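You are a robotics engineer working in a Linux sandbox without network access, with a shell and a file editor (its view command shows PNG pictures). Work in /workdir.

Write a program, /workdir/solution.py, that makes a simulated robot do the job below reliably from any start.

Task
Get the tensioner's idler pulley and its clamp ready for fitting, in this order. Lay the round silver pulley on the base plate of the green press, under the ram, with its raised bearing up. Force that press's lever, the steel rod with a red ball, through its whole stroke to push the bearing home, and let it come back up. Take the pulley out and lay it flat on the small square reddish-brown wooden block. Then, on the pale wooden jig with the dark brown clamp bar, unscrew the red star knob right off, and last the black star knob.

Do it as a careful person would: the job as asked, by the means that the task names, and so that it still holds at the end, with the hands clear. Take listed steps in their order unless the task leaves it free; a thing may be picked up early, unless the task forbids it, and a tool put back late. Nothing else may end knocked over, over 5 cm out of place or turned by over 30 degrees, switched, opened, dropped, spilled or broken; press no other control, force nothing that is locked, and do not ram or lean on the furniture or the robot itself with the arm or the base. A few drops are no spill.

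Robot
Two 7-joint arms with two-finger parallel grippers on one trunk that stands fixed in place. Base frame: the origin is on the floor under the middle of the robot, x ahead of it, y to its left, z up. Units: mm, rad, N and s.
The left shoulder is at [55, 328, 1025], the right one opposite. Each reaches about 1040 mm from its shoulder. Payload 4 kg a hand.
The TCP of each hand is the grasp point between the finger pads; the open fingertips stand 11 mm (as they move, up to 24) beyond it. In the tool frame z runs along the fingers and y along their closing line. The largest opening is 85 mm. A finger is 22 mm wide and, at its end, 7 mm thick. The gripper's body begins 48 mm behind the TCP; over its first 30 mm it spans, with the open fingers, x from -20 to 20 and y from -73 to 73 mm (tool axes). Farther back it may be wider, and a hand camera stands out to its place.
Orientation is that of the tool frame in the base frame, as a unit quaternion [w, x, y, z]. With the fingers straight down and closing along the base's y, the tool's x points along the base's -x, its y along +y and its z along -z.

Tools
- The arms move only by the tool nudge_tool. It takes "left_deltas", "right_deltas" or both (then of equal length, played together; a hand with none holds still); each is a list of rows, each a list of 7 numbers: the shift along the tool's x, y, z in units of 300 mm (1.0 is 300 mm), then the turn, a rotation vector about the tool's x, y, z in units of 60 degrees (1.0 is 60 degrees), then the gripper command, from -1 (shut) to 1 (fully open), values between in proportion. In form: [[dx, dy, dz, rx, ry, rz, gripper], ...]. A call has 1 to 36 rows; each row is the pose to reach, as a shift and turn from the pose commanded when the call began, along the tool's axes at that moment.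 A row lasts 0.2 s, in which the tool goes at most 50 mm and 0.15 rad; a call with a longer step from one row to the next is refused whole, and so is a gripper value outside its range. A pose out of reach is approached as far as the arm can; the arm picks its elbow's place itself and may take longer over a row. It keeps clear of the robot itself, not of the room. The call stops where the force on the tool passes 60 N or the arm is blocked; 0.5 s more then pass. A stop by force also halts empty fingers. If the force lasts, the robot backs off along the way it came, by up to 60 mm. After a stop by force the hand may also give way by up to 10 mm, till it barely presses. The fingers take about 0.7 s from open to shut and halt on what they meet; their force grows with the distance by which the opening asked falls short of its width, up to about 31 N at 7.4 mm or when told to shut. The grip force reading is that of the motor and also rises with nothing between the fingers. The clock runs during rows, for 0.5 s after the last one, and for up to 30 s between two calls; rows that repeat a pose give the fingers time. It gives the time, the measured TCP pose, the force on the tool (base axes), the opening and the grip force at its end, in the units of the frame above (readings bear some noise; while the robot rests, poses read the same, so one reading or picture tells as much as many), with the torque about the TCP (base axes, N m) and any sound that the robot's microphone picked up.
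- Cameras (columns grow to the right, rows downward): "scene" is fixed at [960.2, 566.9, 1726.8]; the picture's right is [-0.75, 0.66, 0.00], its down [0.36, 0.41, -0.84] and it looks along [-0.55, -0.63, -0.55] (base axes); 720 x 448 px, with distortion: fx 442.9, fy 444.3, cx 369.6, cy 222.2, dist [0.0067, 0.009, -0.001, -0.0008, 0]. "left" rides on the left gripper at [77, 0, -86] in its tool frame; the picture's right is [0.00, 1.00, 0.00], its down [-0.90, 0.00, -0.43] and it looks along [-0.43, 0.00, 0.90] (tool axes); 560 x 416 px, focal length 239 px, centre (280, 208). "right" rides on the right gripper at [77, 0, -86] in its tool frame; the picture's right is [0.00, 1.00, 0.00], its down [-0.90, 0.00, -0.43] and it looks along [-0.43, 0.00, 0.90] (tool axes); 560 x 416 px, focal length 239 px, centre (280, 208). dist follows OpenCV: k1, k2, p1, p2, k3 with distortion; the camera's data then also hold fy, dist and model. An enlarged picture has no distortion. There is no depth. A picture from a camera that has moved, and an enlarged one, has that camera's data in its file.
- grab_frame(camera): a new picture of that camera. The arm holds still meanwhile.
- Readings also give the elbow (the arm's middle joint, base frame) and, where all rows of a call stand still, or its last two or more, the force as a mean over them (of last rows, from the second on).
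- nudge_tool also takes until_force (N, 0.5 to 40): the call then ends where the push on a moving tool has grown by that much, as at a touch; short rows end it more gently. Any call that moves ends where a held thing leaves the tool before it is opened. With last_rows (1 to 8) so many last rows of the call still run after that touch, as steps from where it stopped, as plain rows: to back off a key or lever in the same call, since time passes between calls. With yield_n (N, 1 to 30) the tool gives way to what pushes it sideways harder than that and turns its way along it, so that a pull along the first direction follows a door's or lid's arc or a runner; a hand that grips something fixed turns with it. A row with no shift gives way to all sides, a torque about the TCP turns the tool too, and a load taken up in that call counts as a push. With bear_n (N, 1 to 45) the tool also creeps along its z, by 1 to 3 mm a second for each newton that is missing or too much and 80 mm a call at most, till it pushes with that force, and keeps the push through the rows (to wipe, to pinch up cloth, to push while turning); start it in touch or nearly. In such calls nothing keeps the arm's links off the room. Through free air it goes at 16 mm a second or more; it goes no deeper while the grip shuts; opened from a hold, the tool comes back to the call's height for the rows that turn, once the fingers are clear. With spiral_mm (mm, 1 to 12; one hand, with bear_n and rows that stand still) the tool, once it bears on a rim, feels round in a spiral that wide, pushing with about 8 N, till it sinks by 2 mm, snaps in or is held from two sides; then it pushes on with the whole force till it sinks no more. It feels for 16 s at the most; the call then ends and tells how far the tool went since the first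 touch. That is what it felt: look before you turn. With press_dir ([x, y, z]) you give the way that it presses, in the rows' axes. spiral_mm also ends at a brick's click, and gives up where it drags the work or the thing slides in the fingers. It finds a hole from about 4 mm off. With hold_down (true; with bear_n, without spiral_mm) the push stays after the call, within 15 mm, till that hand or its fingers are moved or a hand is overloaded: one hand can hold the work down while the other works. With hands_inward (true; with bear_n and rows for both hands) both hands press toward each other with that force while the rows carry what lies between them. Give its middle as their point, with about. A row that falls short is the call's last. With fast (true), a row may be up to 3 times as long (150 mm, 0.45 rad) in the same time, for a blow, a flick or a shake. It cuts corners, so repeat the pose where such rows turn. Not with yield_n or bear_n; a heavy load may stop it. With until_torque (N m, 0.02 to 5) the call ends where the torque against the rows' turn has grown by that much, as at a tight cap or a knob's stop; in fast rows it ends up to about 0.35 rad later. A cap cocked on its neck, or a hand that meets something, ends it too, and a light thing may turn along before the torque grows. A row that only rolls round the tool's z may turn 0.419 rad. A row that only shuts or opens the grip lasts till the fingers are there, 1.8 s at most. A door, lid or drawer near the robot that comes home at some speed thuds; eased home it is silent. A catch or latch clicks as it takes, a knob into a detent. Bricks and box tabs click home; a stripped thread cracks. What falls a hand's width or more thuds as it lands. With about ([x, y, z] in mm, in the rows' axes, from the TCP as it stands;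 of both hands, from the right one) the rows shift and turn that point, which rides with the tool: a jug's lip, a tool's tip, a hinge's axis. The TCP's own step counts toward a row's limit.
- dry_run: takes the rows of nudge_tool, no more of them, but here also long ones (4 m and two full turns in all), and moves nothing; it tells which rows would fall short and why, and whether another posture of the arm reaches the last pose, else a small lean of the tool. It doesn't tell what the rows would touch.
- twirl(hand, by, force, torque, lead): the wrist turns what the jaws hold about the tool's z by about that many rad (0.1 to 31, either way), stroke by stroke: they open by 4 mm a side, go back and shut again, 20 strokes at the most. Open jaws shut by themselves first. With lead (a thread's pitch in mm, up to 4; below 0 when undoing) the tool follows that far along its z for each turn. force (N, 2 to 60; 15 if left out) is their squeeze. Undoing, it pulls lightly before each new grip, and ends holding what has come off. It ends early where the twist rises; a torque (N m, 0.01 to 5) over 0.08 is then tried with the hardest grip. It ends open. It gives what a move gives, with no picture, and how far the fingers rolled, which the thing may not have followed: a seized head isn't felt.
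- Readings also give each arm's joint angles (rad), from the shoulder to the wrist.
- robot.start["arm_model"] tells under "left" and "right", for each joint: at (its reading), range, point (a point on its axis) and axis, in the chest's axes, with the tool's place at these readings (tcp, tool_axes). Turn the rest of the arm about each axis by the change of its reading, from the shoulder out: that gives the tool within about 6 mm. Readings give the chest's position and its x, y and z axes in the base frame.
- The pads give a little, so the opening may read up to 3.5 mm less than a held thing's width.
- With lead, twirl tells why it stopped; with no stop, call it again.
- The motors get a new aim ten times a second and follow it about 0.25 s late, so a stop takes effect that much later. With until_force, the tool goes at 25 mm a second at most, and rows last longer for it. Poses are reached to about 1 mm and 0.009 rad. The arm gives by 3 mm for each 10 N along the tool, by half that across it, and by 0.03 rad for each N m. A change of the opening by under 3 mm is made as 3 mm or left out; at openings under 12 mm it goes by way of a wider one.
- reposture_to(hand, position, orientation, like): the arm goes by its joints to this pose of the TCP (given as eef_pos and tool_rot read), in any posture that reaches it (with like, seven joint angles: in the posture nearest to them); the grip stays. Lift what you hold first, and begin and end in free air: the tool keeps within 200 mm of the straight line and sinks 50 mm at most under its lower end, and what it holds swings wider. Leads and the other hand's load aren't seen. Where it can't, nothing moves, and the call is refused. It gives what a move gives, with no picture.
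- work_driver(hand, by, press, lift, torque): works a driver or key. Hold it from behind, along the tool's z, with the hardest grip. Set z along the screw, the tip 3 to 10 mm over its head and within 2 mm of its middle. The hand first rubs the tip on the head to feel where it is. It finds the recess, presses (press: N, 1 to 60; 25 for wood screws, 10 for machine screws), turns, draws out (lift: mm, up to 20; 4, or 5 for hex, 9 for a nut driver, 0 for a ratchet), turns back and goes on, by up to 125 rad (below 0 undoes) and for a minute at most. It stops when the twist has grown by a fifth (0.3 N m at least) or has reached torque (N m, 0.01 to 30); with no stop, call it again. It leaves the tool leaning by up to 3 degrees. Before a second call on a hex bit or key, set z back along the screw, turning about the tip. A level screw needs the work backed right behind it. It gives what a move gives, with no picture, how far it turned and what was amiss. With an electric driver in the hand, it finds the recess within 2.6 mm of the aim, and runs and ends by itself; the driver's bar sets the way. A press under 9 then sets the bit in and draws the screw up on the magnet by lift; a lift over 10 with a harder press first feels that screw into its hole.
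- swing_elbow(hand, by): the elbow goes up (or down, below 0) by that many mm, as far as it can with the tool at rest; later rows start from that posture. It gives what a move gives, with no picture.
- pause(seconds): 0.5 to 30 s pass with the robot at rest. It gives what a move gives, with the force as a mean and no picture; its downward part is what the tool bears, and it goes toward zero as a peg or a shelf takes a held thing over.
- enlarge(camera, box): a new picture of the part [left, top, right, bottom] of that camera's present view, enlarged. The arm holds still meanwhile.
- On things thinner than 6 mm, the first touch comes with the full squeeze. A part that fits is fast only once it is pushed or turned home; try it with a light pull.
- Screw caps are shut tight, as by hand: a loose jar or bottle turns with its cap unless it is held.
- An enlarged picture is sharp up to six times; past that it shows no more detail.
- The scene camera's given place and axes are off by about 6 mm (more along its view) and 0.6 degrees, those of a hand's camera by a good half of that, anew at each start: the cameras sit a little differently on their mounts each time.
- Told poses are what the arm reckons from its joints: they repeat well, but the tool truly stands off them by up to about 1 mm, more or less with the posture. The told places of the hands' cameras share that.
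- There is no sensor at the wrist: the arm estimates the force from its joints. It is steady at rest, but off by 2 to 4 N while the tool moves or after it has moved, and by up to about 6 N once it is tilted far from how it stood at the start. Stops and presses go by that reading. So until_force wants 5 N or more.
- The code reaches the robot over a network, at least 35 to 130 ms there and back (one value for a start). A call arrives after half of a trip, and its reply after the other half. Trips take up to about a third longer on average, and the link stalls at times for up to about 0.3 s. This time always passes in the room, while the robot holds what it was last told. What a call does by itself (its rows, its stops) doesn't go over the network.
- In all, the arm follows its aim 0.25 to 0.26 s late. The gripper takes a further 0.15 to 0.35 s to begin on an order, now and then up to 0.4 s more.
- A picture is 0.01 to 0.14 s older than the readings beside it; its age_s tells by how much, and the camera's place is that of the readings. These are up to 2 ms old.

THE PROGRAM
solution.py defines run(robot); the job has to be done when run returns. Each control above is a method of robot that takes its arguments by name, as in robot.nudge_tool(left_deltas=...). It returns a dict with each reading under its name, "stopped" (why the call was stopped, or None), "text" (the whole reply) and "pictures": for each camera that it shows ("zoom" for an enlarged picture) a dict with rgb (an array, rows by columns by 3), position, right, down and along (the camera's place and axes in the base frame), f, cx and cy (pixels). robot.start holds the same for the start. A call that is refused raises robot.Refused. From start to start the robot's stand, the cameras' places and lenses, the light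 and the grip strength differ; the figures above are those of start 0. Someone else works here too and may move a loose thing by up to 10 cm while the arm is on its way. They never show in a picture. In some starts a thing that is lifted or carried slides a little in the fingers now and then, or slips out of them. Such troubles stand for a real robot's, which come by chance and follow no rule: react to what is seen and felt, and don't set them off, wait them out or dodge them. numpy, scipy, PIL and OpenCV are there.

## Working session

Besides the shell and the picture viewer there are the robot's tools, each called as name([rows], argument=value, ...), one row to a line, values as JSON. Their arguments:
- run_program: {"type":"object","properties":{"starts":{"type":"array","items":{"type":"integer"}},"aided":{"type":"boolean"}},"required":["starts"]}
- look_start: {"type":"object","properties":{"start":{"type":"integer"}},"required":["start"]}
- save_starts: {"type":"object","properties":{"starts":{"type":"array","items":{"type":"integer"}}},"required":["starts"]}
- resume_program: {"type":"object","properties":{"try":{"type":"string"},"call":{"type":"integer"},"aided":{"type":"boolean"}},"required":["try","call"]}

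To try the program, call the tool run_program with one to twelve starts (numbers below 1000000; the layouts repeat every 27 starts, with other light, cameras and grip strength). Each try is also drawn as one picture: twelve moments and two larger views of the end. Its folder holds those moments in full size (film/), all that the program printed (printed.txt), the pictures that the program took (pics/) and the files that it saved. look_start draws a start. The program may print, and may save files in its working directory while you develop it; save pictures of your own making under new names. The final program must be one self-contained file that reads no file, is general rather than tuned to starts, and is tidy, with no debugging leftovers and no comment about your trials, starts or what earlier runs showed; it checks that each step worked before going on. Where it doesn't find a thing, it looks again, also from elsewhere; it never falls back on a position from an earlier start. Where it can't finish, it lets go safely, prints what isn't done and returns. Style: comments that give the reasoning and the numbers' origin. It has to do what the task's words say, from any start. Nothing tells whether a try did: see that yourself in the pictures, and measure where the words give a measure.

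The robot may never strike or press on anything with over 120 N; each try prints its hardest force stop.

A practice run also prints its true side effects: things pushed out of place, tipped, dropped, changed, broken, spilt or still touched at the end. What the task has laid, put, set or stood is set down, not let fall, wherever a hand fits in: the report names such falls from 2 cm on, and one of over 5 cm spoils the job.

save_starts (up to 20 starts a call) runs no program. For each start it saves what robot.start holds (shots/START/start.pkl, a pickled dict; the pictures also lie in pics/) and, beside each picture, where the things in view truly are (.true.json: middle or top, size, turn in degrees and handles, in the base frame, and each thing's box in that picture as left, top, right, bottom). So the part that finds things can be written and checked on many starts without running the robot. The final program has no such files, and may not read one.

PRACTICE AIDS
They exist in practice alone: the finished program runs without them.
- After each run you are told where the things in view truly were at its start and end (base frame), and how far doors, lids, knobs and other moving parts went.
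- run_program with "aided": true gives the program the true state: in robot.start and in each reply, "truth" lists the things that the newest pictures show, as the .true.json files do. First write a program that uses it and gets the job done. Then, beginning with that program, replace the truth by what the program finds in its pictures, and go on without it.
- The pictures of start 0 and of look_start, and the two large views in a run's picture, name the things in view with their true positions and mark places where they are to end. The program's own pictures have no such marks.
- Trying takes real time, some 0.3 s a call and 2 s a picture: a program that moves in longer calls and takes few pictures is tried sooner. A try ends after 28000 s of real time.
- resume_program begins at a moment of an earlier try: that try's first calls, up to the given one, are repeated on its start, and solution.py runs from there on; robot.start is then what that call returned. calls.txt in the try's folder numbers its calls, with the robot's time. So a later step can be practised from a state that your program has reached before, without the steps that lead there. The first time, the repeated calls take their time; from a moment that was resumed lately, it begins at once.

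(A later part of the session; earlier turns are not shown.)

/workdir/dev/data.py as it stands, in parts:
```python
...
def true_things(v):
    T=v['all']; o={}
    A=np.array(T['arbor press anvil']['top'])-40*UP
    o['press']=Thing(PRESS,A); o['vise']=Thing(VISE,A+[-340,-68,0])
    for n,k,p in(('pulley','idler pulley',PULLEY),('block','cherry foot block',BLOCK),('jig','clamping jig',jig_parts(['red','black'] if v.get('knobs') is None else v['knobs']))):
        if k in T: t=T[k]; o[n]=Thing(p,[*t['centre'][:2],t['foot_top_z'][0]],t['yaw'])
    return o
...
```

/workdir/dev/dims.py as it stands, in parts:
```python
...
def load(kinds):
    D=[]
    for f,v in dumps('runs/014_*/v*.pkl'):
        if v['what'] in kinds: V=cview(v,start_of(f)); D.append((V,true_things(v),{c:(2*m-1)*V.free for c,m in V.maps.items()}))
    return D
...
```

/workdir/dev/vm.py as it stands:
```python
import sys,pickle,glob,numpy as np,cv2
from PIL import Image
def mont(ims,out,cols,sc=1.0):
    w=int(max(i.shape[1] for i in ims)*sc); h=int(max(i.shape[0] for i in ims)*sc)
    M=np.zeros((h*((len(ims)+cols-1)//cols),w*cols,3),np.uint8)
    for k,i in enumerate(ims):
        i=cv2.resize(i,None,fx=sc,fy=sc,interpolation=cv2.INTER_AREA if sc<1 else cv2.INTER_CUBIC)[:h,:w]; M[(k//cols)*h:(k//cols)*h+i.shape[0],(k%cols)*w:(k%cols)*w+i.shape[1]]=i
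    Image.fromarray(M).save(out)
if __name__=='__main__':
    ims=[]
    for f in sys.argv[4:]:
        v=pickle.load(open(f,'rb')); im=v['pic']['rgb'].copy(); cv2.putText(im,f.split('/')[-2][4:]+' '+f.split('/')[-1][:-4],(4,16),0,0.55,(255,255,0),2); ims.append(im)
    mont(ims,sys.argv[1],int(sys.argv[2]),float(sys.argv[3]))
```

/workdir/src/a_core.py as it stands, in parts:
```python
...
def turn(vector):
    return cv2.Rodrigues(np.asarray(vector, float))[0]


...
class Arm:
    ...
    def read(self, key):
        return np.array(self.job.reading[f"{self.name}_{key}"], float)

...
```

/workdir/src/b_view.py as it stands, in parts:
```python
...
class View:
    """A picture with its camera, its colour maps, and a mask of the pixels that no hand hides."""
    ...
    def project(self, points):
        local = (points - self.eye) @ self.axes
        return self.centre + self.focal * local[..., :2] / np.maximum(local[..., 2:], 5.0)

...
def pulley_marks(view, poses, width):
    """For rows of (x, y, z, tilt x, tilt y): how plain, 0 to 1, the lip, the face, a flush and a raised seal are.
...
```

run_program(starts=[2,5,7,9,10,12], aided=true)

```text
start 2: the program ran to its end; ended at 313 s after 155 calls; force stops 0; side effects: none; picture: runs/017_start2/film.png
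truly, at the start (base frame, mm): idler pulley middle [570.0, -25.0, 911.0], turned 0.0 degrees; arbor press anvil top [730.0, -10.0, 940.0], turned 180.0 degrees; arbor press lever middle [680.0, -79.0, 1191.0], turned to -0.0 degrees (shut 0.0, open 115.0); cherry foot block middle [590.0, 110.0, 912.0], turned 0.0 degrees; clamping jig middle [420.0, 210.0, 920.0], turned 90.0 degrees; vise handle middle [390.0, -256.0, 950.0], turned to 0.0 degrees (shut 0.0, open 4080.0); star knob middle [420.0, 256.0, 941.0], turned 90.0 degrees; steel flat bar middle [350.0, 410.0, 904.0], turned 0.0 degrees; vise jaw middle [390.0, -161.0, 963.0], slid to 0.0 (shut 0.0, open 68.0); jig clamp bar middle [420.0, 210.0, 923.0], turned 90.0 degrees; star knob middle [420.0, 166.0, 941.0], turned 90.0 degrees; mill file middle [450.0, 490.0, 911.0], turned 0.0 degrees; pulley bearing middle [570.0, -25.0, 926.0], slid to 0.0 (shut 0.0, open 10.0)
truly, at the end (base frame, mm): idler pulley middle [730.0, -12.0, 951.0], turned -33.0 degrees; arbor press anvil top [730.0, -10.0, 940.0], turned 180.0 degrees; arbor press lever middle [680.0, -79.0, 1191.0], turned to -0.0 degrees (shut 0.0, open 115.0); cherry foot block middle [590.0, 110.0, 912.0], turned 0.0 degrees; clamping jig middle [420.0, 210.0, 920.0], turned 90.0 degrees; mill file middle [450.0, 490.0, 911.0], turned 0.0 degrees; star knob middle [420.0, 256.0, 941.0], turned 90.0 degrees; vise handle middle [390.0, -256.0, 950.0], turned to 0.0 degrees (shut 0.0, open 4080.0); steel flat bar middle [350.0, 410.0, 904.0], turned 0.0 degrees; jig clamp bar middle [420.0, 210.0, 923.0], turned 90.0 degrees; vise jaw middle [390.0, -161.0, 963.0], slid to 0.0 (shut 0.0, open 68.0); star knob middle [420.0, 166.0, 941.0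], turned 90.0 degrees
truly, parts that move: arbor press lever turns from 0 (shut) to 115 (open) degrees: -0 at the start, -0 to 85 on the way, -0 at the end; vise handle turns from 0 (shut) to 4080 (open) degrees: 0 at the start, 0 to 0 on the way, 0 at the end; vise jaw slides from 0 (shut) to 68 (open) mm: 0 at the start, 0 to 0 on the way, 0 at the end; pulley bearing slides from 0 (shut) to 10 (open) mm: 0 at the start, 0 to 1.7 on the way, 1.7 at the end; arbor press ram slides from 0 (shut) to 40 (open) mm: -0 at the start, -0 to 29.7 on the way, 0 at the end; island bench top left drawer slides from 0 (shut) to 370 (open) mm: 0 at the start, 0 to 0 on the way, 0 at the end; rivet press ram slides from 0 (shut) to 32 (open) mm: -0 at the start, -0 to -0 on the way, -0 at the end; rivet press lever turns from 0 (shut) to 92 (open) degrees: -0 at the start, -0 to -0 on the way, -0 at the end
pressing the bearing home: the lever went 84 degrees and is up again
pressing the bearing home: the lever went 85 degrees and is up again
pressing the bearing home: the pulley is no longer under the ram
Not done: pressing the bearing home, laying the pulley on the block, unscrewing the red knob, unscrewing the black knob

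start 5: the program ran to its end; ended at 364 s after 183 calls; force stops 1, the hardest at 60 N; side effects: none; picture: runs/017_start5/film.png
truly, at the start (base frame, mm): idler pulley middle [570.0, -25.0, 911.0], turned 0.0 degrees; arbor press anvil top [730.0, -10.0, 940.0], turned 180.0 degrees; arbor press lever middle [680.0, -79.0, 1191.0], turned to -0.0 degrees (shut 0.0, open 115.0); cherry foot block middle [590.0, 110.0, 912.0], turned 0.0 degrees; clamping jig middle [420.0, 210.0, 920.0], turned 90.0 degrees; vise handle middle [390.0, -256.0, 950.0], turned to 0.0 degrees (shut 0.0, open 4080.0); star knob middle [420.0, 256.0, 941.0], turned 90.0 degrees; steel flat bar middle [350.0, 410.0, 904.0], turned 0.0 degrees; vise jaw middle [390.0, -161.0, 963.0], slid to 0.0 (shut 0.0, open 68.0); jig clamp bar middle [420.0, 210.0, 923.0], turned 90.0 degrees; star knob middle [420.0, 166.0, 941.0], turned 90.0 degrees; mill file middle [450.0, 490.0, 911.0], turned 0.0 degrees; pulley bearing middle [570.0, -25.0, 926.0], slid to 0.0 (shut 0.0, open 10.0)
truly, at the end (base frame, mm): idler pulley middle [590.0, 109.0, 936.0], turned -9.0 degrees; arbor press anvil top [730.0, -10.0, 940.0], turned 180.0 degrees; arbor press lever middle [680.0, -79.0, 1191.0], turned to -0.0 degrees (shut 0.0, open 115.0); cherry foot block middle [590.0, 110.0, 912.0], turned 0.0 degrees; clamping jig middle [420.0, 210.0, 920.0], turned 90.0 degrees; mill file middle [450.0, 490.0, 911.0], turned 0.0 degrees; star knob middle [420.0, 256.0, 941.0], turned 90.0 degrees; vise handle middle [390.0, -256.0, 950.0], turned to 0.0 degrees (shut 0.0, open 4080.0); steel flat bar middle [350.0, 410.0, 904.0], turned 0.0 degrees; jig clamp bar middle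 [420.0, 210.0, 923.0], turned 90.0 degrees; vise jaw middle [390.0, -161.0, 963.0], slid to 0.0 (shut 0.0, open 68.0); star knob middle [420.0, 166.0, 941.0], turned 90.0 degrees; pulley bearing middle [590.0, 109.0, 941.0], slid to 10.0 (shut 0.0, open 10.0)
truly, parts that move: arbor press lever turns from 0 (shut) to 115 (open) degrees: -0 at the start, -0 to 109.2 on the way, -0 at the end; vise handle turns from 0 (shut) to 4080 (open) degrees: 0 at the start, 0 to 0 on the way, 0 at the end; vise jaw slides from 0 (shut) to 68 (open) mm: 0 at the start, 0 to 0 on the way, 0 at the end; pulley bearing slides from 0 (shut) to 10 (open) mm: 0 at the start, 0 to 10 on the way, 10 at the end; arbor press ram slides from 0 (shut) to 40 (open) mm: -0 at the start, -0 to 38.1 on the way, 0 at the end; island bench top left drawer slides from 0 (shut) to 370 (open) mm: 0 at the start, 0 to 0 on the way, 0 at the end; rivet press ram slides from 0 (shut) to 32 (open) mm: -0 at the start, -0 to -0 on the way, -0 at the end; rivet press lever turns from 0 (shut) to 92 (open) degrees: -0 at the start, -0 to -0 on the way, -0 at the end
pressing the bearing home: the lever went 81 degrees and is up again
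pressing the bearing home: the lever went 84 degrees and is up again
Done.

start 7: the program ran to its end; ended at 300 s after 145 calls; force stops 0; side effects: none; picture: runs/017_start7/film.png
truly, at the start (base frame, mm): idler pulley middle [570.0, -25.0, 911.0], turned 0.0 degrees; arbor press anvil top [730.0, -10.0, 940.0], turned 180.0 degrees; arbor press lever middle [680.0, -79.0, 1191.0], turned to -0.0 degrees (shut 0.0, open 115.0); cherry foot block middle [590.0, 110.0, 912.0], turned 0.0 degrees; clamping jig middle [420.0, 210.0, 920.0], turned 90.0 degrees; vise handle middle [390.0, -256.0, 950.0], turned to 0.0 degrees (shut 0.0, open 4080.0); star knob middle [420.0, 256.0, 941.0], turned 90.0 degrees; steel flat bar middle [350.0, 410.0, 904.0], turned 0.0 degrees; vise jaw middle [390.0, -161.0, 963.0], slid to 0.0 (shut 0.0, open 68.0); jig clamp bar middle [420.0, 210.0, 923.0], turned 90.0 degrees; star knob middle [420.0, 166.0, 941.0], turned 90.0 degrees; mill file middle [450.0, 490.0, 911.0], turned 0.0 degrees; pulley bearing middle [570.0, -25.0, 926.0], slid to 0.0 (shut 0.0, open 10.0)
truly, at the end (base frame, mm): idler pulley middle [591.0, 110.0, 936.0], turned -57.0 degrees; arbor press anvil top [730.0, -10.0, 940.0], turned 180.0 degrees; arbor press lever middle [680.0, -79.0, 1191.0], turned to -0.0 degrees (shut 0.0, open 115.0); cherry foot block middle [589.0, 110.0, 912.0], turned 0.0 degrees; clamping jig middle [420.0, 210.0, 920.0], turned 90.0 degrees; mill file middle [450.0, 490.0, 911.0], turned 0.0 degrees; star knob middle [420.0, 256.0, 941.0], turned 90.0 degrees; vise handle middle [390.0, -256.0, 950.0], turned to 0.0 degrees (shut 0.0, open 4080.0); steel flat bar middle [350.0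, 410.0, 904.0], turned 0.0 degrees; jig clamp bar middle [420.0, 210.0, 923.0], turned 90.0 degrees; vise jaw middle [390.0, -161.0, 963.0], slid to 0.0 (shut 0.0, open 68.0); star knob middle [420.0, 166.0, 941.0], turned 90.0 degrees; pulley bearing middle [591.0, 110.0, 941.0], slid to 10.0 (shut 0.0, open 10.0)
truly, parts that move: arbor press lever turns from 0 (shut) to 115 (open) degrees: -0 at the start, -0 to 109.2 on the way, -0 at the end; vise handle turns from 0 (shut) to 4080 (open) degrees: 0 at the start, 0 to 0 on the way, 0 at the end; vise jaw slides from 0 (shut) to 68 (open) mm: 0 at the start, 0 to 0 on the way, 0 at the end; pulley bearing slides from 0 (shut) to 10 (open) mm: 0 at the start, 0 to 10 on the way, 10 at the end; arbor press ram slides from 0 (shut) to 40 (open) mm: -0 at the start, -0 to 38.1 on the way, 0 at the end; island bench top left drawer slides from 0 (shut) to 370 (open) mm: 0 at the start, 0 to 0 on the way, 0 at the end; copper rivet slides from 0 (shut) to 5 (open) mm: 0 at the start, 0 to 0 on the way, 0 at the end; rivet press ram slides from 0 (shut) to 32 (open) mm: -0 at the start, -0 to -0 on the way, -0 at the end
pressing the bearing home: the lever went 84 degrees and is up again
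Done.

start 9: the program ran to its end; ended at 183 s after 123 calls; force stops 0; side effects: none; picture: runs/017_start9/film.png
truly, at the start (base frame, mm): idler pulley middle [570.0, -25.0, 911.0], turned 0.0 degrees; arbor press anvil top [730.0, -10.0, 940.0], turned 180.0 degrees; arbor press lever middle [680.0, -79.0, 1191.0], turned to -0.0 degrees (shut 0.0, open 115.0); cherry foot block middle [590.0, 110.0, 912.0], turned 0.0 degrees; clamping jig middle [420.0, 210.0, 920.0], turned 90.0 degrees; vise handle middle [390.0, -256.0, 950.0], turned to 0.0 degrees (shut 0.0, open 4080.0); star knob middle [420.0, 256.0, 941.0], turned 90.0 degrees; steel flat bar middle [350.0, 410.0, 904.0], turned 0.0 degrees; vise jaw middle [390.0, -161.0, 963.0], slid to 0.0 (shut 0.0, open 68.0); jig clamp bar middle [420.0, 210.0, 923.0], turned 90.0 degrees; star knob middle [420.0, 166.0, 941.0], turned 90.0 degrees; mill file middle [450.0, 490.0, 911.0], turned 0.0 degrees; pulley bearing middle [570.0, -25.0, 926.0], slid to 0.0 (shut 0.0, open 10.0)
truly, at the end (base frame, mm): idler pulley middle [700.0, 153.0, 921.0], turned 31.0 degrees; arbor press anvil top [730.0, -10.0, 940.0], turned 180.0 degrees; arbor press lever middle [680.0, -79.0, 1191.0], turned to -0.0 degrees (shut 0.0, open 115.0); cherry foot block middle [590.0, 110.0, 912.0], turned 0.0 degrees; clamping jig middle [420.0, 210.0, 920.0], turned 90.0 degrees; mill file middle [450.0, 490.0, 911.0], turned 0.0 degrees; star knob middle [420.0, 256.0, 941.0], turned 90.0 degrees; steel flat bar middle [350.0, 410.0, 904.0], turned 0.0 degrees; vise handle middle [390.0, -256.0, 950.0], turned to 0.0 degrees (shut 0.0, open 4080.0); jig clamp bar middle [420.0, 210.0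, 923.0], turned 90.0 degrees; vise jaw middle [390.0, -161.0, 963.0], slid to 0.0 (shut 0.0, open 68.0); star knob middle [420.0, 166.0, 941.0], turned 90.0 degrees; pulley bearing middle [700.0, 153.0, 906.0], slid to 0.0 (shut 0.0, open 10.0)
truly, parts that move: arbor press lever turns from 0 (shut) to 115 (open) degrees: -0 at the start, -0 to -0 on the way, -0 at the end; vise handle turns from 0 (shut) to 4080 (open) degrees: 0 at the start, 0 to 0 on the way, 0 at the end; vise jaw slides from 0 (shut) to 68 (open) mm: 0 at the start, 0 to 0 on the way, 0 at the end; pulley bearing slides from 0 (shut) to 10 (open) mm: 0 at the start, 0 to 0 on the way, 0 at the end; arbor press ram slides from 0 (shut) to 40 (open) mm: -0 at the start, -0 to -0 on the way, -0 at the end; island bench top left drawer slides from 0 (shut) to 370 (open) mm: 0 at the start, 0 to 0 on the way, 0 at the end; rivet press ram slides from 0 (shut) to 32 (open) mm: -0 at the start, -0 to -0 on the way, -0 at the end; rivet press lever turns from 0 (shut) to 92 (open) degrees: -0 at the start, -0 to -0 on the way, -0 at the end
pressing the bearing home: the pulley could not be gripped
pressing the bearing home: the pulley could not be gripped
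pressing the bearing home: the pulley could not be gripped
Not done: pressing the bearing home, laying the pulley on the block, unscrewing the red knob, unscrewing the black knob

start 10: the program ran to its end; ended at 644 s after 135 calls; force stops 0; side effects: none; picture: runs/017_start10/film.png
truly, at the start (base frame, mm): idler pulley middle [570.0, -25.0, 911.0], turned 0.0 degrees; arbor press anvil top [730.0, -10.0, 940.0], turned 180.0 degrees; arbor press lever middle [680.0, -79.0, 1191.0], turned to -0.0 degrees (shut 0.0, open 115.0); cherry foot block middle [590.0, 110.0, 912.0], turned 0.0 degrees; clamping jig middle [420.0, 210.0, 920.0], turned 90.0 degrees; vise handle middle [390.0, -256.0, 950.0], turned to 0.0 degrees (shut 0.0, open 4080.0); star knob middle [420.0, 256.0, 941.0], turned 90.0 degrees; steel flat bar middle [350.0, 410.0, 904.0], turned 0.0 degrees; vise jaw middle [390.0, -161.0, 963.0], slid to 0.0 (shut 0.0, open 68.0); jig clamp bar middle [420.0, 210.0, 923.0], turned 90.0 degrees; star knob middle [420.0, 166.0, 941.0], turned 90.0 degrees; mill file middle [450.0, 490.0, 911.0], turned 0.0 degrees; pulley bearing middle [570.0, -25.0, 926.0], slid to 0.0 (shut 0.0, open 10.0)
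truly, at the end (base frame, mm): idler pulley middle [570.0, -25.0, 911.0], turned 0.0 degrees; arbor press anvil top [730.0, -10.0, 940.0], turned 180.0 degrees; arbor press lever middle [680.0, -79.0, 1191.0], turned to -0.0 degrees (shut 0.0, open 115.0); cherry foot block middle [590.0, 110.0, 912.0], turned 0.0 degrees; clamping jig middle [421.0, 211.0, 920.0], turned 91.0 degrees; mill file middle [450.0, 490.0, 911.0], turned 0.0 degrees; vise handle middle [390.0, -256.0, 950.0], turned to 0.0 degrees (shut 0.0, open 4080.0); steel flat bar middle [350.0, 410.0, 904.0], turned 0.0 degrees; star knob middle [511.0, 253.0, 913.0], turned -68.0 degrees; jig clamp bar middle [421.0, 211.0, 923.0], turned 90.0 degrees; vise jaw middle [390.0, -161.0, 963.0], slid to 0.0 (shut 0.0, open 68.0); star knob middle [511.0, 182.0, 916.0], turned 40.0 degrees
truly, parts that move: arbor press lever turns from 0 (shut) to 115 (open) degrees: -0 at the start, -0 to -0 on the way, -0 at the end; vise handle turns from 0 (shut) to 4080 (open) degrees: 0 at the start, 0 to 0 on the way, 0 at the end; vise jaw slides from 0 (shut) to 68 (open) mm: 0 at the start, 0 to 0 on the way, 0 at the end; pulley bearing slides from 0 (shut) to 10 (open) mm: 0 at the start, 0 to 0 on the way, 0 at the end; arbor press ram slides from 0 (shut) to 40 (open) mm: -0 at the start, -0 to -0 on the way, -0 at the end; island bench top left drawer slides from 0 (shut) to 370 (open) mm: 0 at the start, 0 to 0 on the way, 0 at the end; rivet press ram slides from 0 (shut) to 32 (open) mm: -0 at the start, -0 to -0 on the way, -0 at the end; rivet press lever turns from 0 (shut) to 92 (open) degrees: -0 at the start, -0 to -0 on the way, -0 at the end
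Done.

start 12: the program ran to its end; ended at 638 s after 134 calls; force stops 0; side effects: none; picture: runs/017_start12/film.png
truly, at the start (base frame, mm): idler pulley middle [570.0, -25.0, 911.0], turned 0.0 degrees; arbor press anvil top [730.0, -10.0, 940.0], turned 180.0 degrees; arbor press lever middle [680.0, -79.0, 1191.0], turned to -0.0 degrees (shut 0.0, open 115.0); cherry foot block middle [590.0, 110.0, 912.0], turned 0.0 degrees; clamping jig middle [420.0, 210.0, 920.0], turned 90.0 degrees; vise handle middle [390.0, -256.0, 950.0], turned to 0.0 degrees (shut 0.0, open 4080.0); star knob middle [420.0, 256.0, 941.0], turned 90.0 degrees; steel flat bar middle [350.0, 410.0, 904.0], turned 0.0 degrees; vise jaw middle [390.0, -161.0, 963.0], slid to 0.0 (shut 0.0, open 68.0); jig clamp bar middle [420.0, 210.0, 923.0], turned 90.0 degrees; star knob middle [420.0, 166.0, 941.0], turned 90.0 degrees; mill file middle [450.0, 490.0, 911.0], turned 0.0 degrees; pulley bearing middle [570.0, -25.0, 926.0], slid to 0.0 (shut 0.0, open 10.0)
truly, at the end (base frame, mm): idler pulley middle [570.0, -25.0, 911.0], turned 0.0 degrees; arbor press anvil top [730.0, -10.0, 940.0], turned 180.0 degrees; arbor press lever middle [680.0, -79.0, 1191.0], turned to -0.0 degrees (shut 0.0, open 115.0); cherry foot block middle [590.0, 110.0, 912.0], turned 0.0 degrees; clamping jig middle [422.0, 210.0, 920.0], turned 91.0 degrees; mill file middle [450.0, 490.0, 911.0], turned 0.0 degrees; vise handle middle [390.0, -256.0, 950.0], turned to 0.0 degrees (shut 0.0, open 4080.0); steel flat bar middle [350.0, 410.0, 904.0], turned 0.0 degrees; star knob middle [511.0, 255.0, 913.0], turned -67.0 degrees; jig clamp bar middle [422.0, 210.0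, 923.0], turned 90.0 degrees; vise jaw middle [390.0, -161.0, 963.0], slid to 0.0 (shut 0.0, open 68.0); star knob middle [513.0, 169.0, 913.0], turned -94.0 degrees
truly, parts that move: arbor press lever turns from 0 (shut) to 115 (open) degrees: -0 at the start, -0 to -0 on the way, -0 at the end; vise handle turns from 0 (shut) to 4080 (open) degrees: 0 at the start, 0 to 0 on the way, 0 at the end; vise jaw slides from 0 (shut) to 68 (open) mm: 0 at the start, 0 to 0 on the way, 0 at the end; pulley bearing slides from 0 (shut) to 10 (open) mm: 0 at the start, 0 to 0 on the way, 0 at the end; arbor press ram slides from 0 (shut) to 40 (open) mm: -0 at the start, -0 to -0 on the way, -0 at the end; island bench top left drawer slides from 0 (shut) to 370 (open) mm: 0 at the start, 0 to 0 on the way, 0 at the end; rivet press ram slides from 0 (shut) to 32 (open) mm: -0 at the start, -0 to -0 on the way, -0 at the end; rivet press lever turns from 0 (shut) to 92 (open) degrees: -0 at the start, -0 to -0 on the way, -0 at the end
Done.
```

```bash
cd /workdir && for s in 2 5 7; do echo == $s; grep -E "swing|STAGED|TRUE|HELD|find pulley|plan" runs/017_start$s/log.txt | sed 's/  */ /g; s/work_lever>pull_lever>//; s/q \[.*\] \[/[/; s/ q \[.*//; s/yaw 0 //; s/tilt \[0. 0.\]//' | cut -c1-130 | head -42; done
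```

```text
== 2
 find pulley err [ 1. -0.9 0. ]  
 plan az -60 dip 30 -> [ 0.1 44. 40. ] az -80
 find pulley err [ 0.5 -0.6 0. ]  
 TRUE idler pulley [586.0, -19.0, 911.0] -3.0 0
 find pulley err [ 0.9 -0.1 0. ]  
 plan az -50 dip 30 -> [ 0.1 44. 40. ] az -80
 find pulley err [ 0.9 -0.1 0. ]  
 TRUE idler pulley [730.0, 34.0, 960.0] -33.0 0
 HELD [-0.9 -0.9 -7.5] 0
 TRUE idler pulley [730.0, 33.0, 951.0] -33.0 0
 find pulley err [ 0.5 -0.5 0. ]  
 plan az -80 dip 20 -> [ 0. 0. 40.] az -80
 find pulley err [-0. -0.5 0. ]  
 TRUE idler pulley [730.0, -9.0, 951.0] -33.0 0
 HELD [ -1.2 0.8 -17.3] 0
 find pulley err [ 0.5 -0.7 0. ]  
 find pulley LOST 
 find pulley LOST 
 find pulley err [-3.3 6.6 0. ]  
116 r swing 26 [ 681 149 1227] F [ -4 -17 12] g33
118 r swing 6 [ 681 156 1216] F [ -6 -24 28] g33
120 r swing 6 [ 681 169 1195] F [ -7 -25 33] g33
121 r swing 6 [ 680 176 1180] F [ 0 -3 -2] g34 ['stopped in row 6 (left hand): the arm was blocked (hand on the other arm); the co
128 r swing 29 [ 696 -104 1321] F [-16 0 -5] g39
 find pulley LOST 
 plan az -80 dip 20 -> [ 0. 0. 40.] az -80
 find pulley err [0.2 0.3 0. ]  
 TRUE idler pulley [730.0, -11.0, 961.0] -33.0 0
 HELD [-0.9 -1. -5.5] 0
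 TRUE idler pulley [730.0, -11.0, 951.0] -33.0 0
 find pulley err [0.9 0.3 0. ]  
 find pulley LOST 
 find pulley LOST 
 find pulley err [-3.1 6.4 0. ]  
205 r swing 26 [ 681 150 1226] F [ -3 -14 16] g33
207 r swing 6 [ 681 159 1213] F [ -6 -20 32] g33
209 r swing 6 [ 680 172 1188] F [ 0 -17 23] g34
210 r swing 6 [ 680 177 1177] F [1 0 3] g34 ['stopped in row 3 (left hand): the arm was blocked (hand on the other arm); the comma
217 r swing 29 [ 704 -115 1310] F [-3 3 4] g35
 find pulley LOST 
 plan az -80 dip 20 -> [ 0. 0. 40.] az -80
 find pulley err [0.4 2.1 0. ]  
== 5
 find pulley err [-0.8 0.3 0. ]  
 plan az -60 dip 30 -> [ 0.1 44. 40. ] az -80
 find pulley err [ 0.2 -1.2 0. ]  
 TRUE idler pulley [730.0, 34.0, 961.0] -20.0 0
 HELD [-0.1 0.6 -6.3] 0
 TRUE idler pulley [731.0, 35.0, 951.0] -20.0 0
 find pulley err [-0.5 -1. 0. ]  
 plan az -80 dip 20 -> [ 0. 0. 40.] az -80
 find pulley err [-0.5 -1. 0. ]  
 TRUE idler pulley [731.0, -11.0, 962.0] -20.0 0
 HELD [ 0.1 -0.1 -5.2] 0
 TRUE idler pulley [730.0, -11.0, 951.0] -19.0 0
 find pulley err [-0.1 -0.8 0. ]  
 find pulley LOST 
 find pulley LOST 
 find pulley err [-4.2 5.3 0. ]  
97 r swing 26 [ 680 150 1226] F [ -4 -11 16] g34
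98 r swing 6 [ 680 159 1214] F [ -4 -17 31] g34
100 r swing 6 [ 679 170 1191] F [0 0 0] g34 ['stopped in row 6 (right hand): the force on the tool passed its limit at 60 N (the r
106 r swing 28 [ 697 -107 1321] F [-7 2 -4] g39
 find pulley LOST 
 plan az -80 dip 20 -> [ 0. 0. 40.] az -80
 find pulley err [-0.4 -0.2 0. ]  
STAGED DROP
 TRUE idler pulley [642.0, 64.0, 945.0] -5.0 16
 find pulley err [ 2.7 -0.8 12. ] tilt [ -0.6 -16.1] 
 plan az 260 dip 21 -> [ 0. 0. 40.] az -80
 find pulley err [ 0.2 -8.8 17.4] tilt [-73.1 3.8] 
 plan az -82 dip 13 -> [-140. 0.3 0. ] az -80
 find pulley err [-21.5 -31.1 -23. ]  
 plan az -50 dip 40 -> [ 0.1 44. 40. ] az -80
 find pulley err [ 3.2 -0.6 11.7] tilt [ 0.4 -15.1] 
 plan az -80 dip 17 -> [ 0. 0. 40.] az -80
 find pulley err [ 3.2 -0.8 12. ] tilt [ -0.4 -15.5] 
 TRUE idler pulley [729.0, -7.0, 951.0] -7.0 0
 HELD [ -1.1 3. -16.5] 0
 find pulley err [-0.6 -1.2 0. ]  
 find pulley LOST 
 find pulley LOST 
 find pulley err [-1.9 -1.7 0. ]  
220 r swing 26 [ 680 143 1234] F [ -3 -15 20] g34
222 r swing 6 [ 679 163 1212] F [ -3 -16 24] g34
== 7
 find pulley err [-0.6 2.1 0. ]  
 plan az -60 dip 30 -> [-0.2 44. 40. ] az -80
 find pulley err [ 0.2 -0.7 0. ]  
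 TRUE idler pulley [731.0, 35.0, 961.0] -19.0 1
 HELD [ 1. 0.3 -6.1] 1
 TRUE idler pulley [730.0, 36.0, 951.0] -19.0 0
 find pulley err [ 0.6 -1.1 0. ]  
 plan az -80 dip 20 -> [ 0. 0. 40.] az -80
 find pulley err [ 0.4 -1.1 0. ]  
 TRUE idler pulley [730.0, -9.0, 961.0] -19.0 0
 HELD [ 0.3 0.3 -5.5] 0
 TRUE idler pulley [731.0, -9.0, 951.0] -19.0 0
 find pulley err [ 0.1 -0.6 0. ]  
 find pulley LOST 
 find pulley LOST 
 find pulley err [-4.5 6.8 0. ]  
102 r swing 26 [ 681 143 1234] F [ -3 -16 20] g33
104 r swing 6 [ 680 162 1210] F [ -7 -19 24] g34
106 r swing 6 [ 679 171 1192] F [ -4 -19 29] g34
107 r swing 6 [ 678 176 1181] F [-2 -2 -1] g34 ['stopped in row 6 (left hand): the arm was blocked (hand on the other arm); the co
114 r swing 29 [ 684 -104 1320] F [-48 2 -5] g33
 find pulley LOST 
 plan az -80 dip 20 -> [ 0. 0. 40.] az -80
 find pulley err [-0.1 0.2 0. ]  
STAGED DROP
 TRUE idler pulley [647.0, 118.0, 926.0] -25.0 26
 find pulley err [-3.2 -1.7 20. ] tilt [ 0.1 25.7] 
 plan az -37 dip 38 -> [ 0. 0. 40.] az -80
 find pulley err [-3.2 -1.7 20.6] tilt [-0.1 25.9] 
 TRUE idler pulley [731.0, -5.0, 962.0] -58.0 1
 HELD [-0.4 4.3 -4.1] 1
 TRUE idler pulley [731.0, -5.0, 951.0] -58.0 0
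 find pulley err [-0.5 0.1 0. ]  
 plan az -80 dip 20 -> [ 0. 0. 40.] az -80
 find pulley err [-0.8 0.1 0. ]  
 TRUE idler pulley [731.0, -10.0, 960.0] -58.0 0
 HELD [ 0.6 -0.4 -5.9] 0
 TRUE idler pulley [731.0, -10.0, 951.0] -58.0 0
 find pulley err [-0.6 -0.5 0. ]  
 find pulley LOST 
 find pulley err [-0.9 3.2 0. ]  
233 r swing 26 [ 679 157 1213] F [-1 -2 -3] g34
```

```bash
cd /workdir && grep -B9 -A4 "HELD.*-1[67]\." runs/017_start2/log.txt | sed 's/  */ /g; s/ q \[[^]]*\]//' | cut -c1-140; grep -B1 -m1 "LOST" runs/017_start2/log.txt runs/017_start7/log.txt; grep -E "STAGED|TRUE|find pul|plan" runs/017_start9/log.txt | sed 's/  */ /g' | head -12; grep -A12 STAGED runs/017_start1[02]/log.txt | grep -E "look|outline" | cut -c10-170
cat > dev/sv.py <<'EOF'
import sys,pickle,numpy as np,cv2
sys.path.insert(0,'dev')
from vm import mont
ims=[]
for f in sys.argv[2:]:
    r,s,n=f.split(':'); v=pickle.load(open('runs/%03d_start%s/v%03d.pkl'%(int(r),s,int(n)),'rb')); im=(v['pic']['rgb']*(0.55+0.45*v['free'][...,None])).astype(np.uint8); cv2.putText(im,f,(4,16),0,0.55,(255,255,0),2); ims.append(im)
mont(ims,'pics/m0.png',min(3,len(ims)),float(sys.argv[1]))
EOF
python dev/sv.py 0.8 17:2:10 17:9:5 17:9:7
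```

```text
58 l go>go>follow 2 [718 102 997] F [-1 2 3] g85 
 look 8 left mount q 0.93 
 find pulley err [-0. -0.5 0. ] yaw 0 tilt [0. 0.] 
60 l hop>take_pulley>follow 6 [726 57 962] F [-1 0 3] g85 
62 l hop>take_pulley>feel 7 [730 33 957] F [-1 0 4] g85 
63 l hop>take_pulley>grip 1 [730 33 957] F [0 0 4] g80 
64 l press_bearing>hop>follow 2 [730 33 968] F [-1 1 6] g80 
66 l go>go>follow 5 [731 -10 968] F [-1 2 9] g80 
 TRUE idler pulley [730.0, -9.0, 951.0] -33.0 0
 HELD [ -1.2 0.8 -17.3] 0
67 l lower>lower>feel 7 [731 -10 968] F [0 0 6] g80 ['stopped in row 4 (left hand): the force on the tool changed by as much as was asked; t
69 l lower>lower>feel 7 [731 -10 968] F [0 0 6] g80 ['stopped in row 4 (left hand): the force on the tool changed by as much as was asked; t
70 l press_bearing>hop>grip 1 [731 -10 968] F [-1 0 4] g85 
72 l press_bearing>hop>follow 8 [ 719 59 1009] F [0 0 3] g85 
runs/017_start2/log.txt-   look 11 left mount q 0.93 
runs/017_start2/log.txt:   find pulley LOST 
--
runs/017_start7/log.txt-   look 9 left mount q 0.86 
runs/017_start7/log.txt:   find pulley LOST 
 find pulley err [-0. 0.7 0. ] yaw 0 tilt [0. 0.] 
 plan az -60 dip 30 -> [ 0. 44. 40.] az -80
 find pulley err [-0. -0.1 0. ] yaw 0 tilt [0. 0.] 
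STAGED DROP
 TRUE idler pulley [700.0, 153.0, 921.0] 31.0 180
 find pulley LOST 
 find pulley err [ -0.5 0.5 -10. ] yaw 0 tilt [0. 0.] 
 plan az -80 dip 30 -> [ 0. 44. 40.] az -80
 find pulley LOST 
 find pulley err [ 0. -6.2 -10. ] yaw 0 tilt [0. 0.] 
 plan az -80 dip 30 -> [ 0. 44. 40.] az -80
 find pulley LOST 
start10/log.txt-   look 6 right mount q 0.82 [([421.0, 255.0, 941.0], 0), ([511.0, 182.0, 916.0], 90)]
start10/log.txt-   outline q 0.71
start12/log.txt-   look 6 right mount q 0.79 [([421.0, 255.0, 941.0], 0), ([513.0, 169.0, 913.0], 180)]
start12/log.txt-   outline q 0.89
```

View /workdir/pics/m0.png

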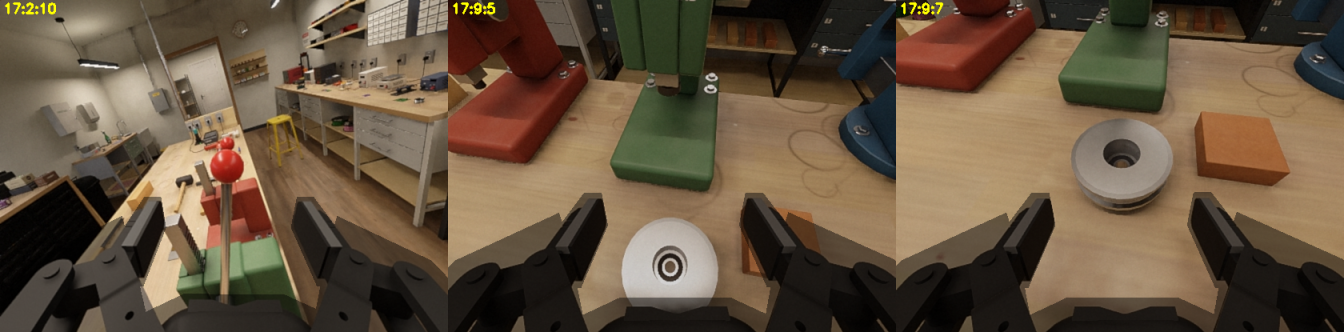

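```bash
cd /workdir && for s in 2 5 7; do echo == $s; grep -A3 "take_pulley>grip" runs/017_start$s/log.txt | grep -E "grip|follow" | sed 's/  */ /g; s/ q \[.*//; s/ l [a-z_>]* [0-9]* / /' | tr '\n' ';' | cut -c1-700; echo; done;  python dev/sv.py 0.8 17:2:11 17:2:12 17:5:15; cat > /tmp/a.py <<'EOF'
exec(open('dev/data.py').read())
def lv(r,s,n):
    v=pickle.load(open('runs/%03d_start%s/v%03d.pkl'%(r,s,n),'rb')); V=View(v['pic']); R=v['axes']; x=v['mount']; V.eye=V.eye+R@x[:3]; V.axes=turn(R@x[3:])@V.axes; V.free=v['free'].astype(np.float32); return v,V
if __name__=='__main__':
  for a in((17,2,11),(17,2,12),(17,7,9),(16,1,9)):
    v,V=lv(*a); P=true_things(v)['pulley'].origin
    g=np.array([[P[0]+x,P[1]+y,P[2],0,0] for x in np.arange(-14,15,1.) for y in np.arange(-14,15,1.)])
    m=np.array(pulley_marks(V,g,1.2)); k=m[0].argmax(); print(a,g[k,:2]-P[:2],m[:,k],V.project(P))
EOF
python /tmp/a.py; cp /tmp/a.py dev/lv.py
```

```text
== 2
30 [570 -24 918] F [-2 0 6] g77;31 [570 -25 928] F [-1 -1 1] g77;33 [620 1 968] F [-2 0 3] g0;35 [620 1 969] F [-1 1 4] g85;46 [587 -18 918] F [-1 1 3] g80;48 [587 -19 928] F [-1 1 1] g80;51 [731 35 968] F [-1 -1 1] g80;63 [730 33 957] F [0 0 4] g80;64 [730 33 968] F [-1 1 6] g80;66 [731 -10 968] F [-1 2 9] g80;167 [730 -8 956] F [0 1 4] g80;168 [731 -8 967] F [-1 0 2] g80;169 [731 -10 966] F [0 0 1] g80;258 [730 -9 956] F [-1 1 4] g80;259 [730 -9 966] F [0 0 2] g80;

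== 5
30 [570 -26 918] F [ 2 -1 0] g77;31 [570 -26 927] F [ 1 -3 0] g77;35 [730 33 967] F [ 0 -4 0] g77;47 [730 35 956] F [1 0 3] g77;48 [730 35 965] F [ 1 0 -1] g77;50 [731 -11 967] F [ 3 -2 0] g77;147 [730 -10 957] F [ 1 -2 2] g76;148 [729 -10 966] F [ 1 -1 0] g76;150 [651 64 968] F [ 0 -2 0] g76;151 [651 64 968] F [ 0 -3 1] g85;180 [641 63 951] F [ 1 -3 2] g77;181 [641 63 961] F [ 1 -3 -1] g77;184 [730 -10 968] F [ 2 -5 1] g76;271 [730 -6 956] F [ 3 -2 1] g76;272 [729 -6 966] F [ 2 -1 0] g76;273 [730 -10 966] F [ 4 -2 0] g76;350 [730 -11 957] F [ 2 -4 3] g75;351 [731 -10 966] F [ 4 0 -1] g75;354 [590 109 952] F [ 0 -4 -1] g75;

== 7
31 [570 -25 918] F [-3 1 -2] g77;32 [570 -26 928] F [-2 2 -4] g77;36 [730 35 967] F [-2 2 -2] g77;50 [730 36 957] F [-2 1 -1] g77;51 [731 35 966] F [-2 1 -3] g77;52 [730 -9 966] F [-1 2 -2] g77;157 [731 -8 957] F [-2 2 -2] g76;158 [731 -8 967] F [-2 1 -4] g76;161 [632 110 953] F [-1 3 -4] g76;162 [632 110 953] F [-1 2 -2] g85;179 [652 116 929] F [-3 1 -1] g74;180 [651 117 938] F [-2 1 -3] g74;186 [731 -9 966] F [-2 2 -4] g74;200 [730 -4 957] F [-2 2 0] g74;201 [730 -4 967] F [-3 1 -3] g74;202 [730 -10 966] F [-3 1 -4] g74;285 [732 -10 957] F [-2 1 0] g74;286 [731 -10 967] F [-2 2 -2] g74;290 [590 110 951] F [-1 1 -3] g74;

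(17, 2, 11) [ 2. -2.] [0.68 0.68 0.2  0.46] [279.9  76. ]
(17, 2, 12) [ 0. -2.] [0.68 0.67 0.13 0.39] [279.79  86.31]
(17, 7, 9) [-2.  2.] [0.72 0.73 0.21 0.48] [278.89  80.79]
(16, 1, 9) [2. 2.] [0.71 0.8  0.23 0.38] [327.14  48.9 ]
```

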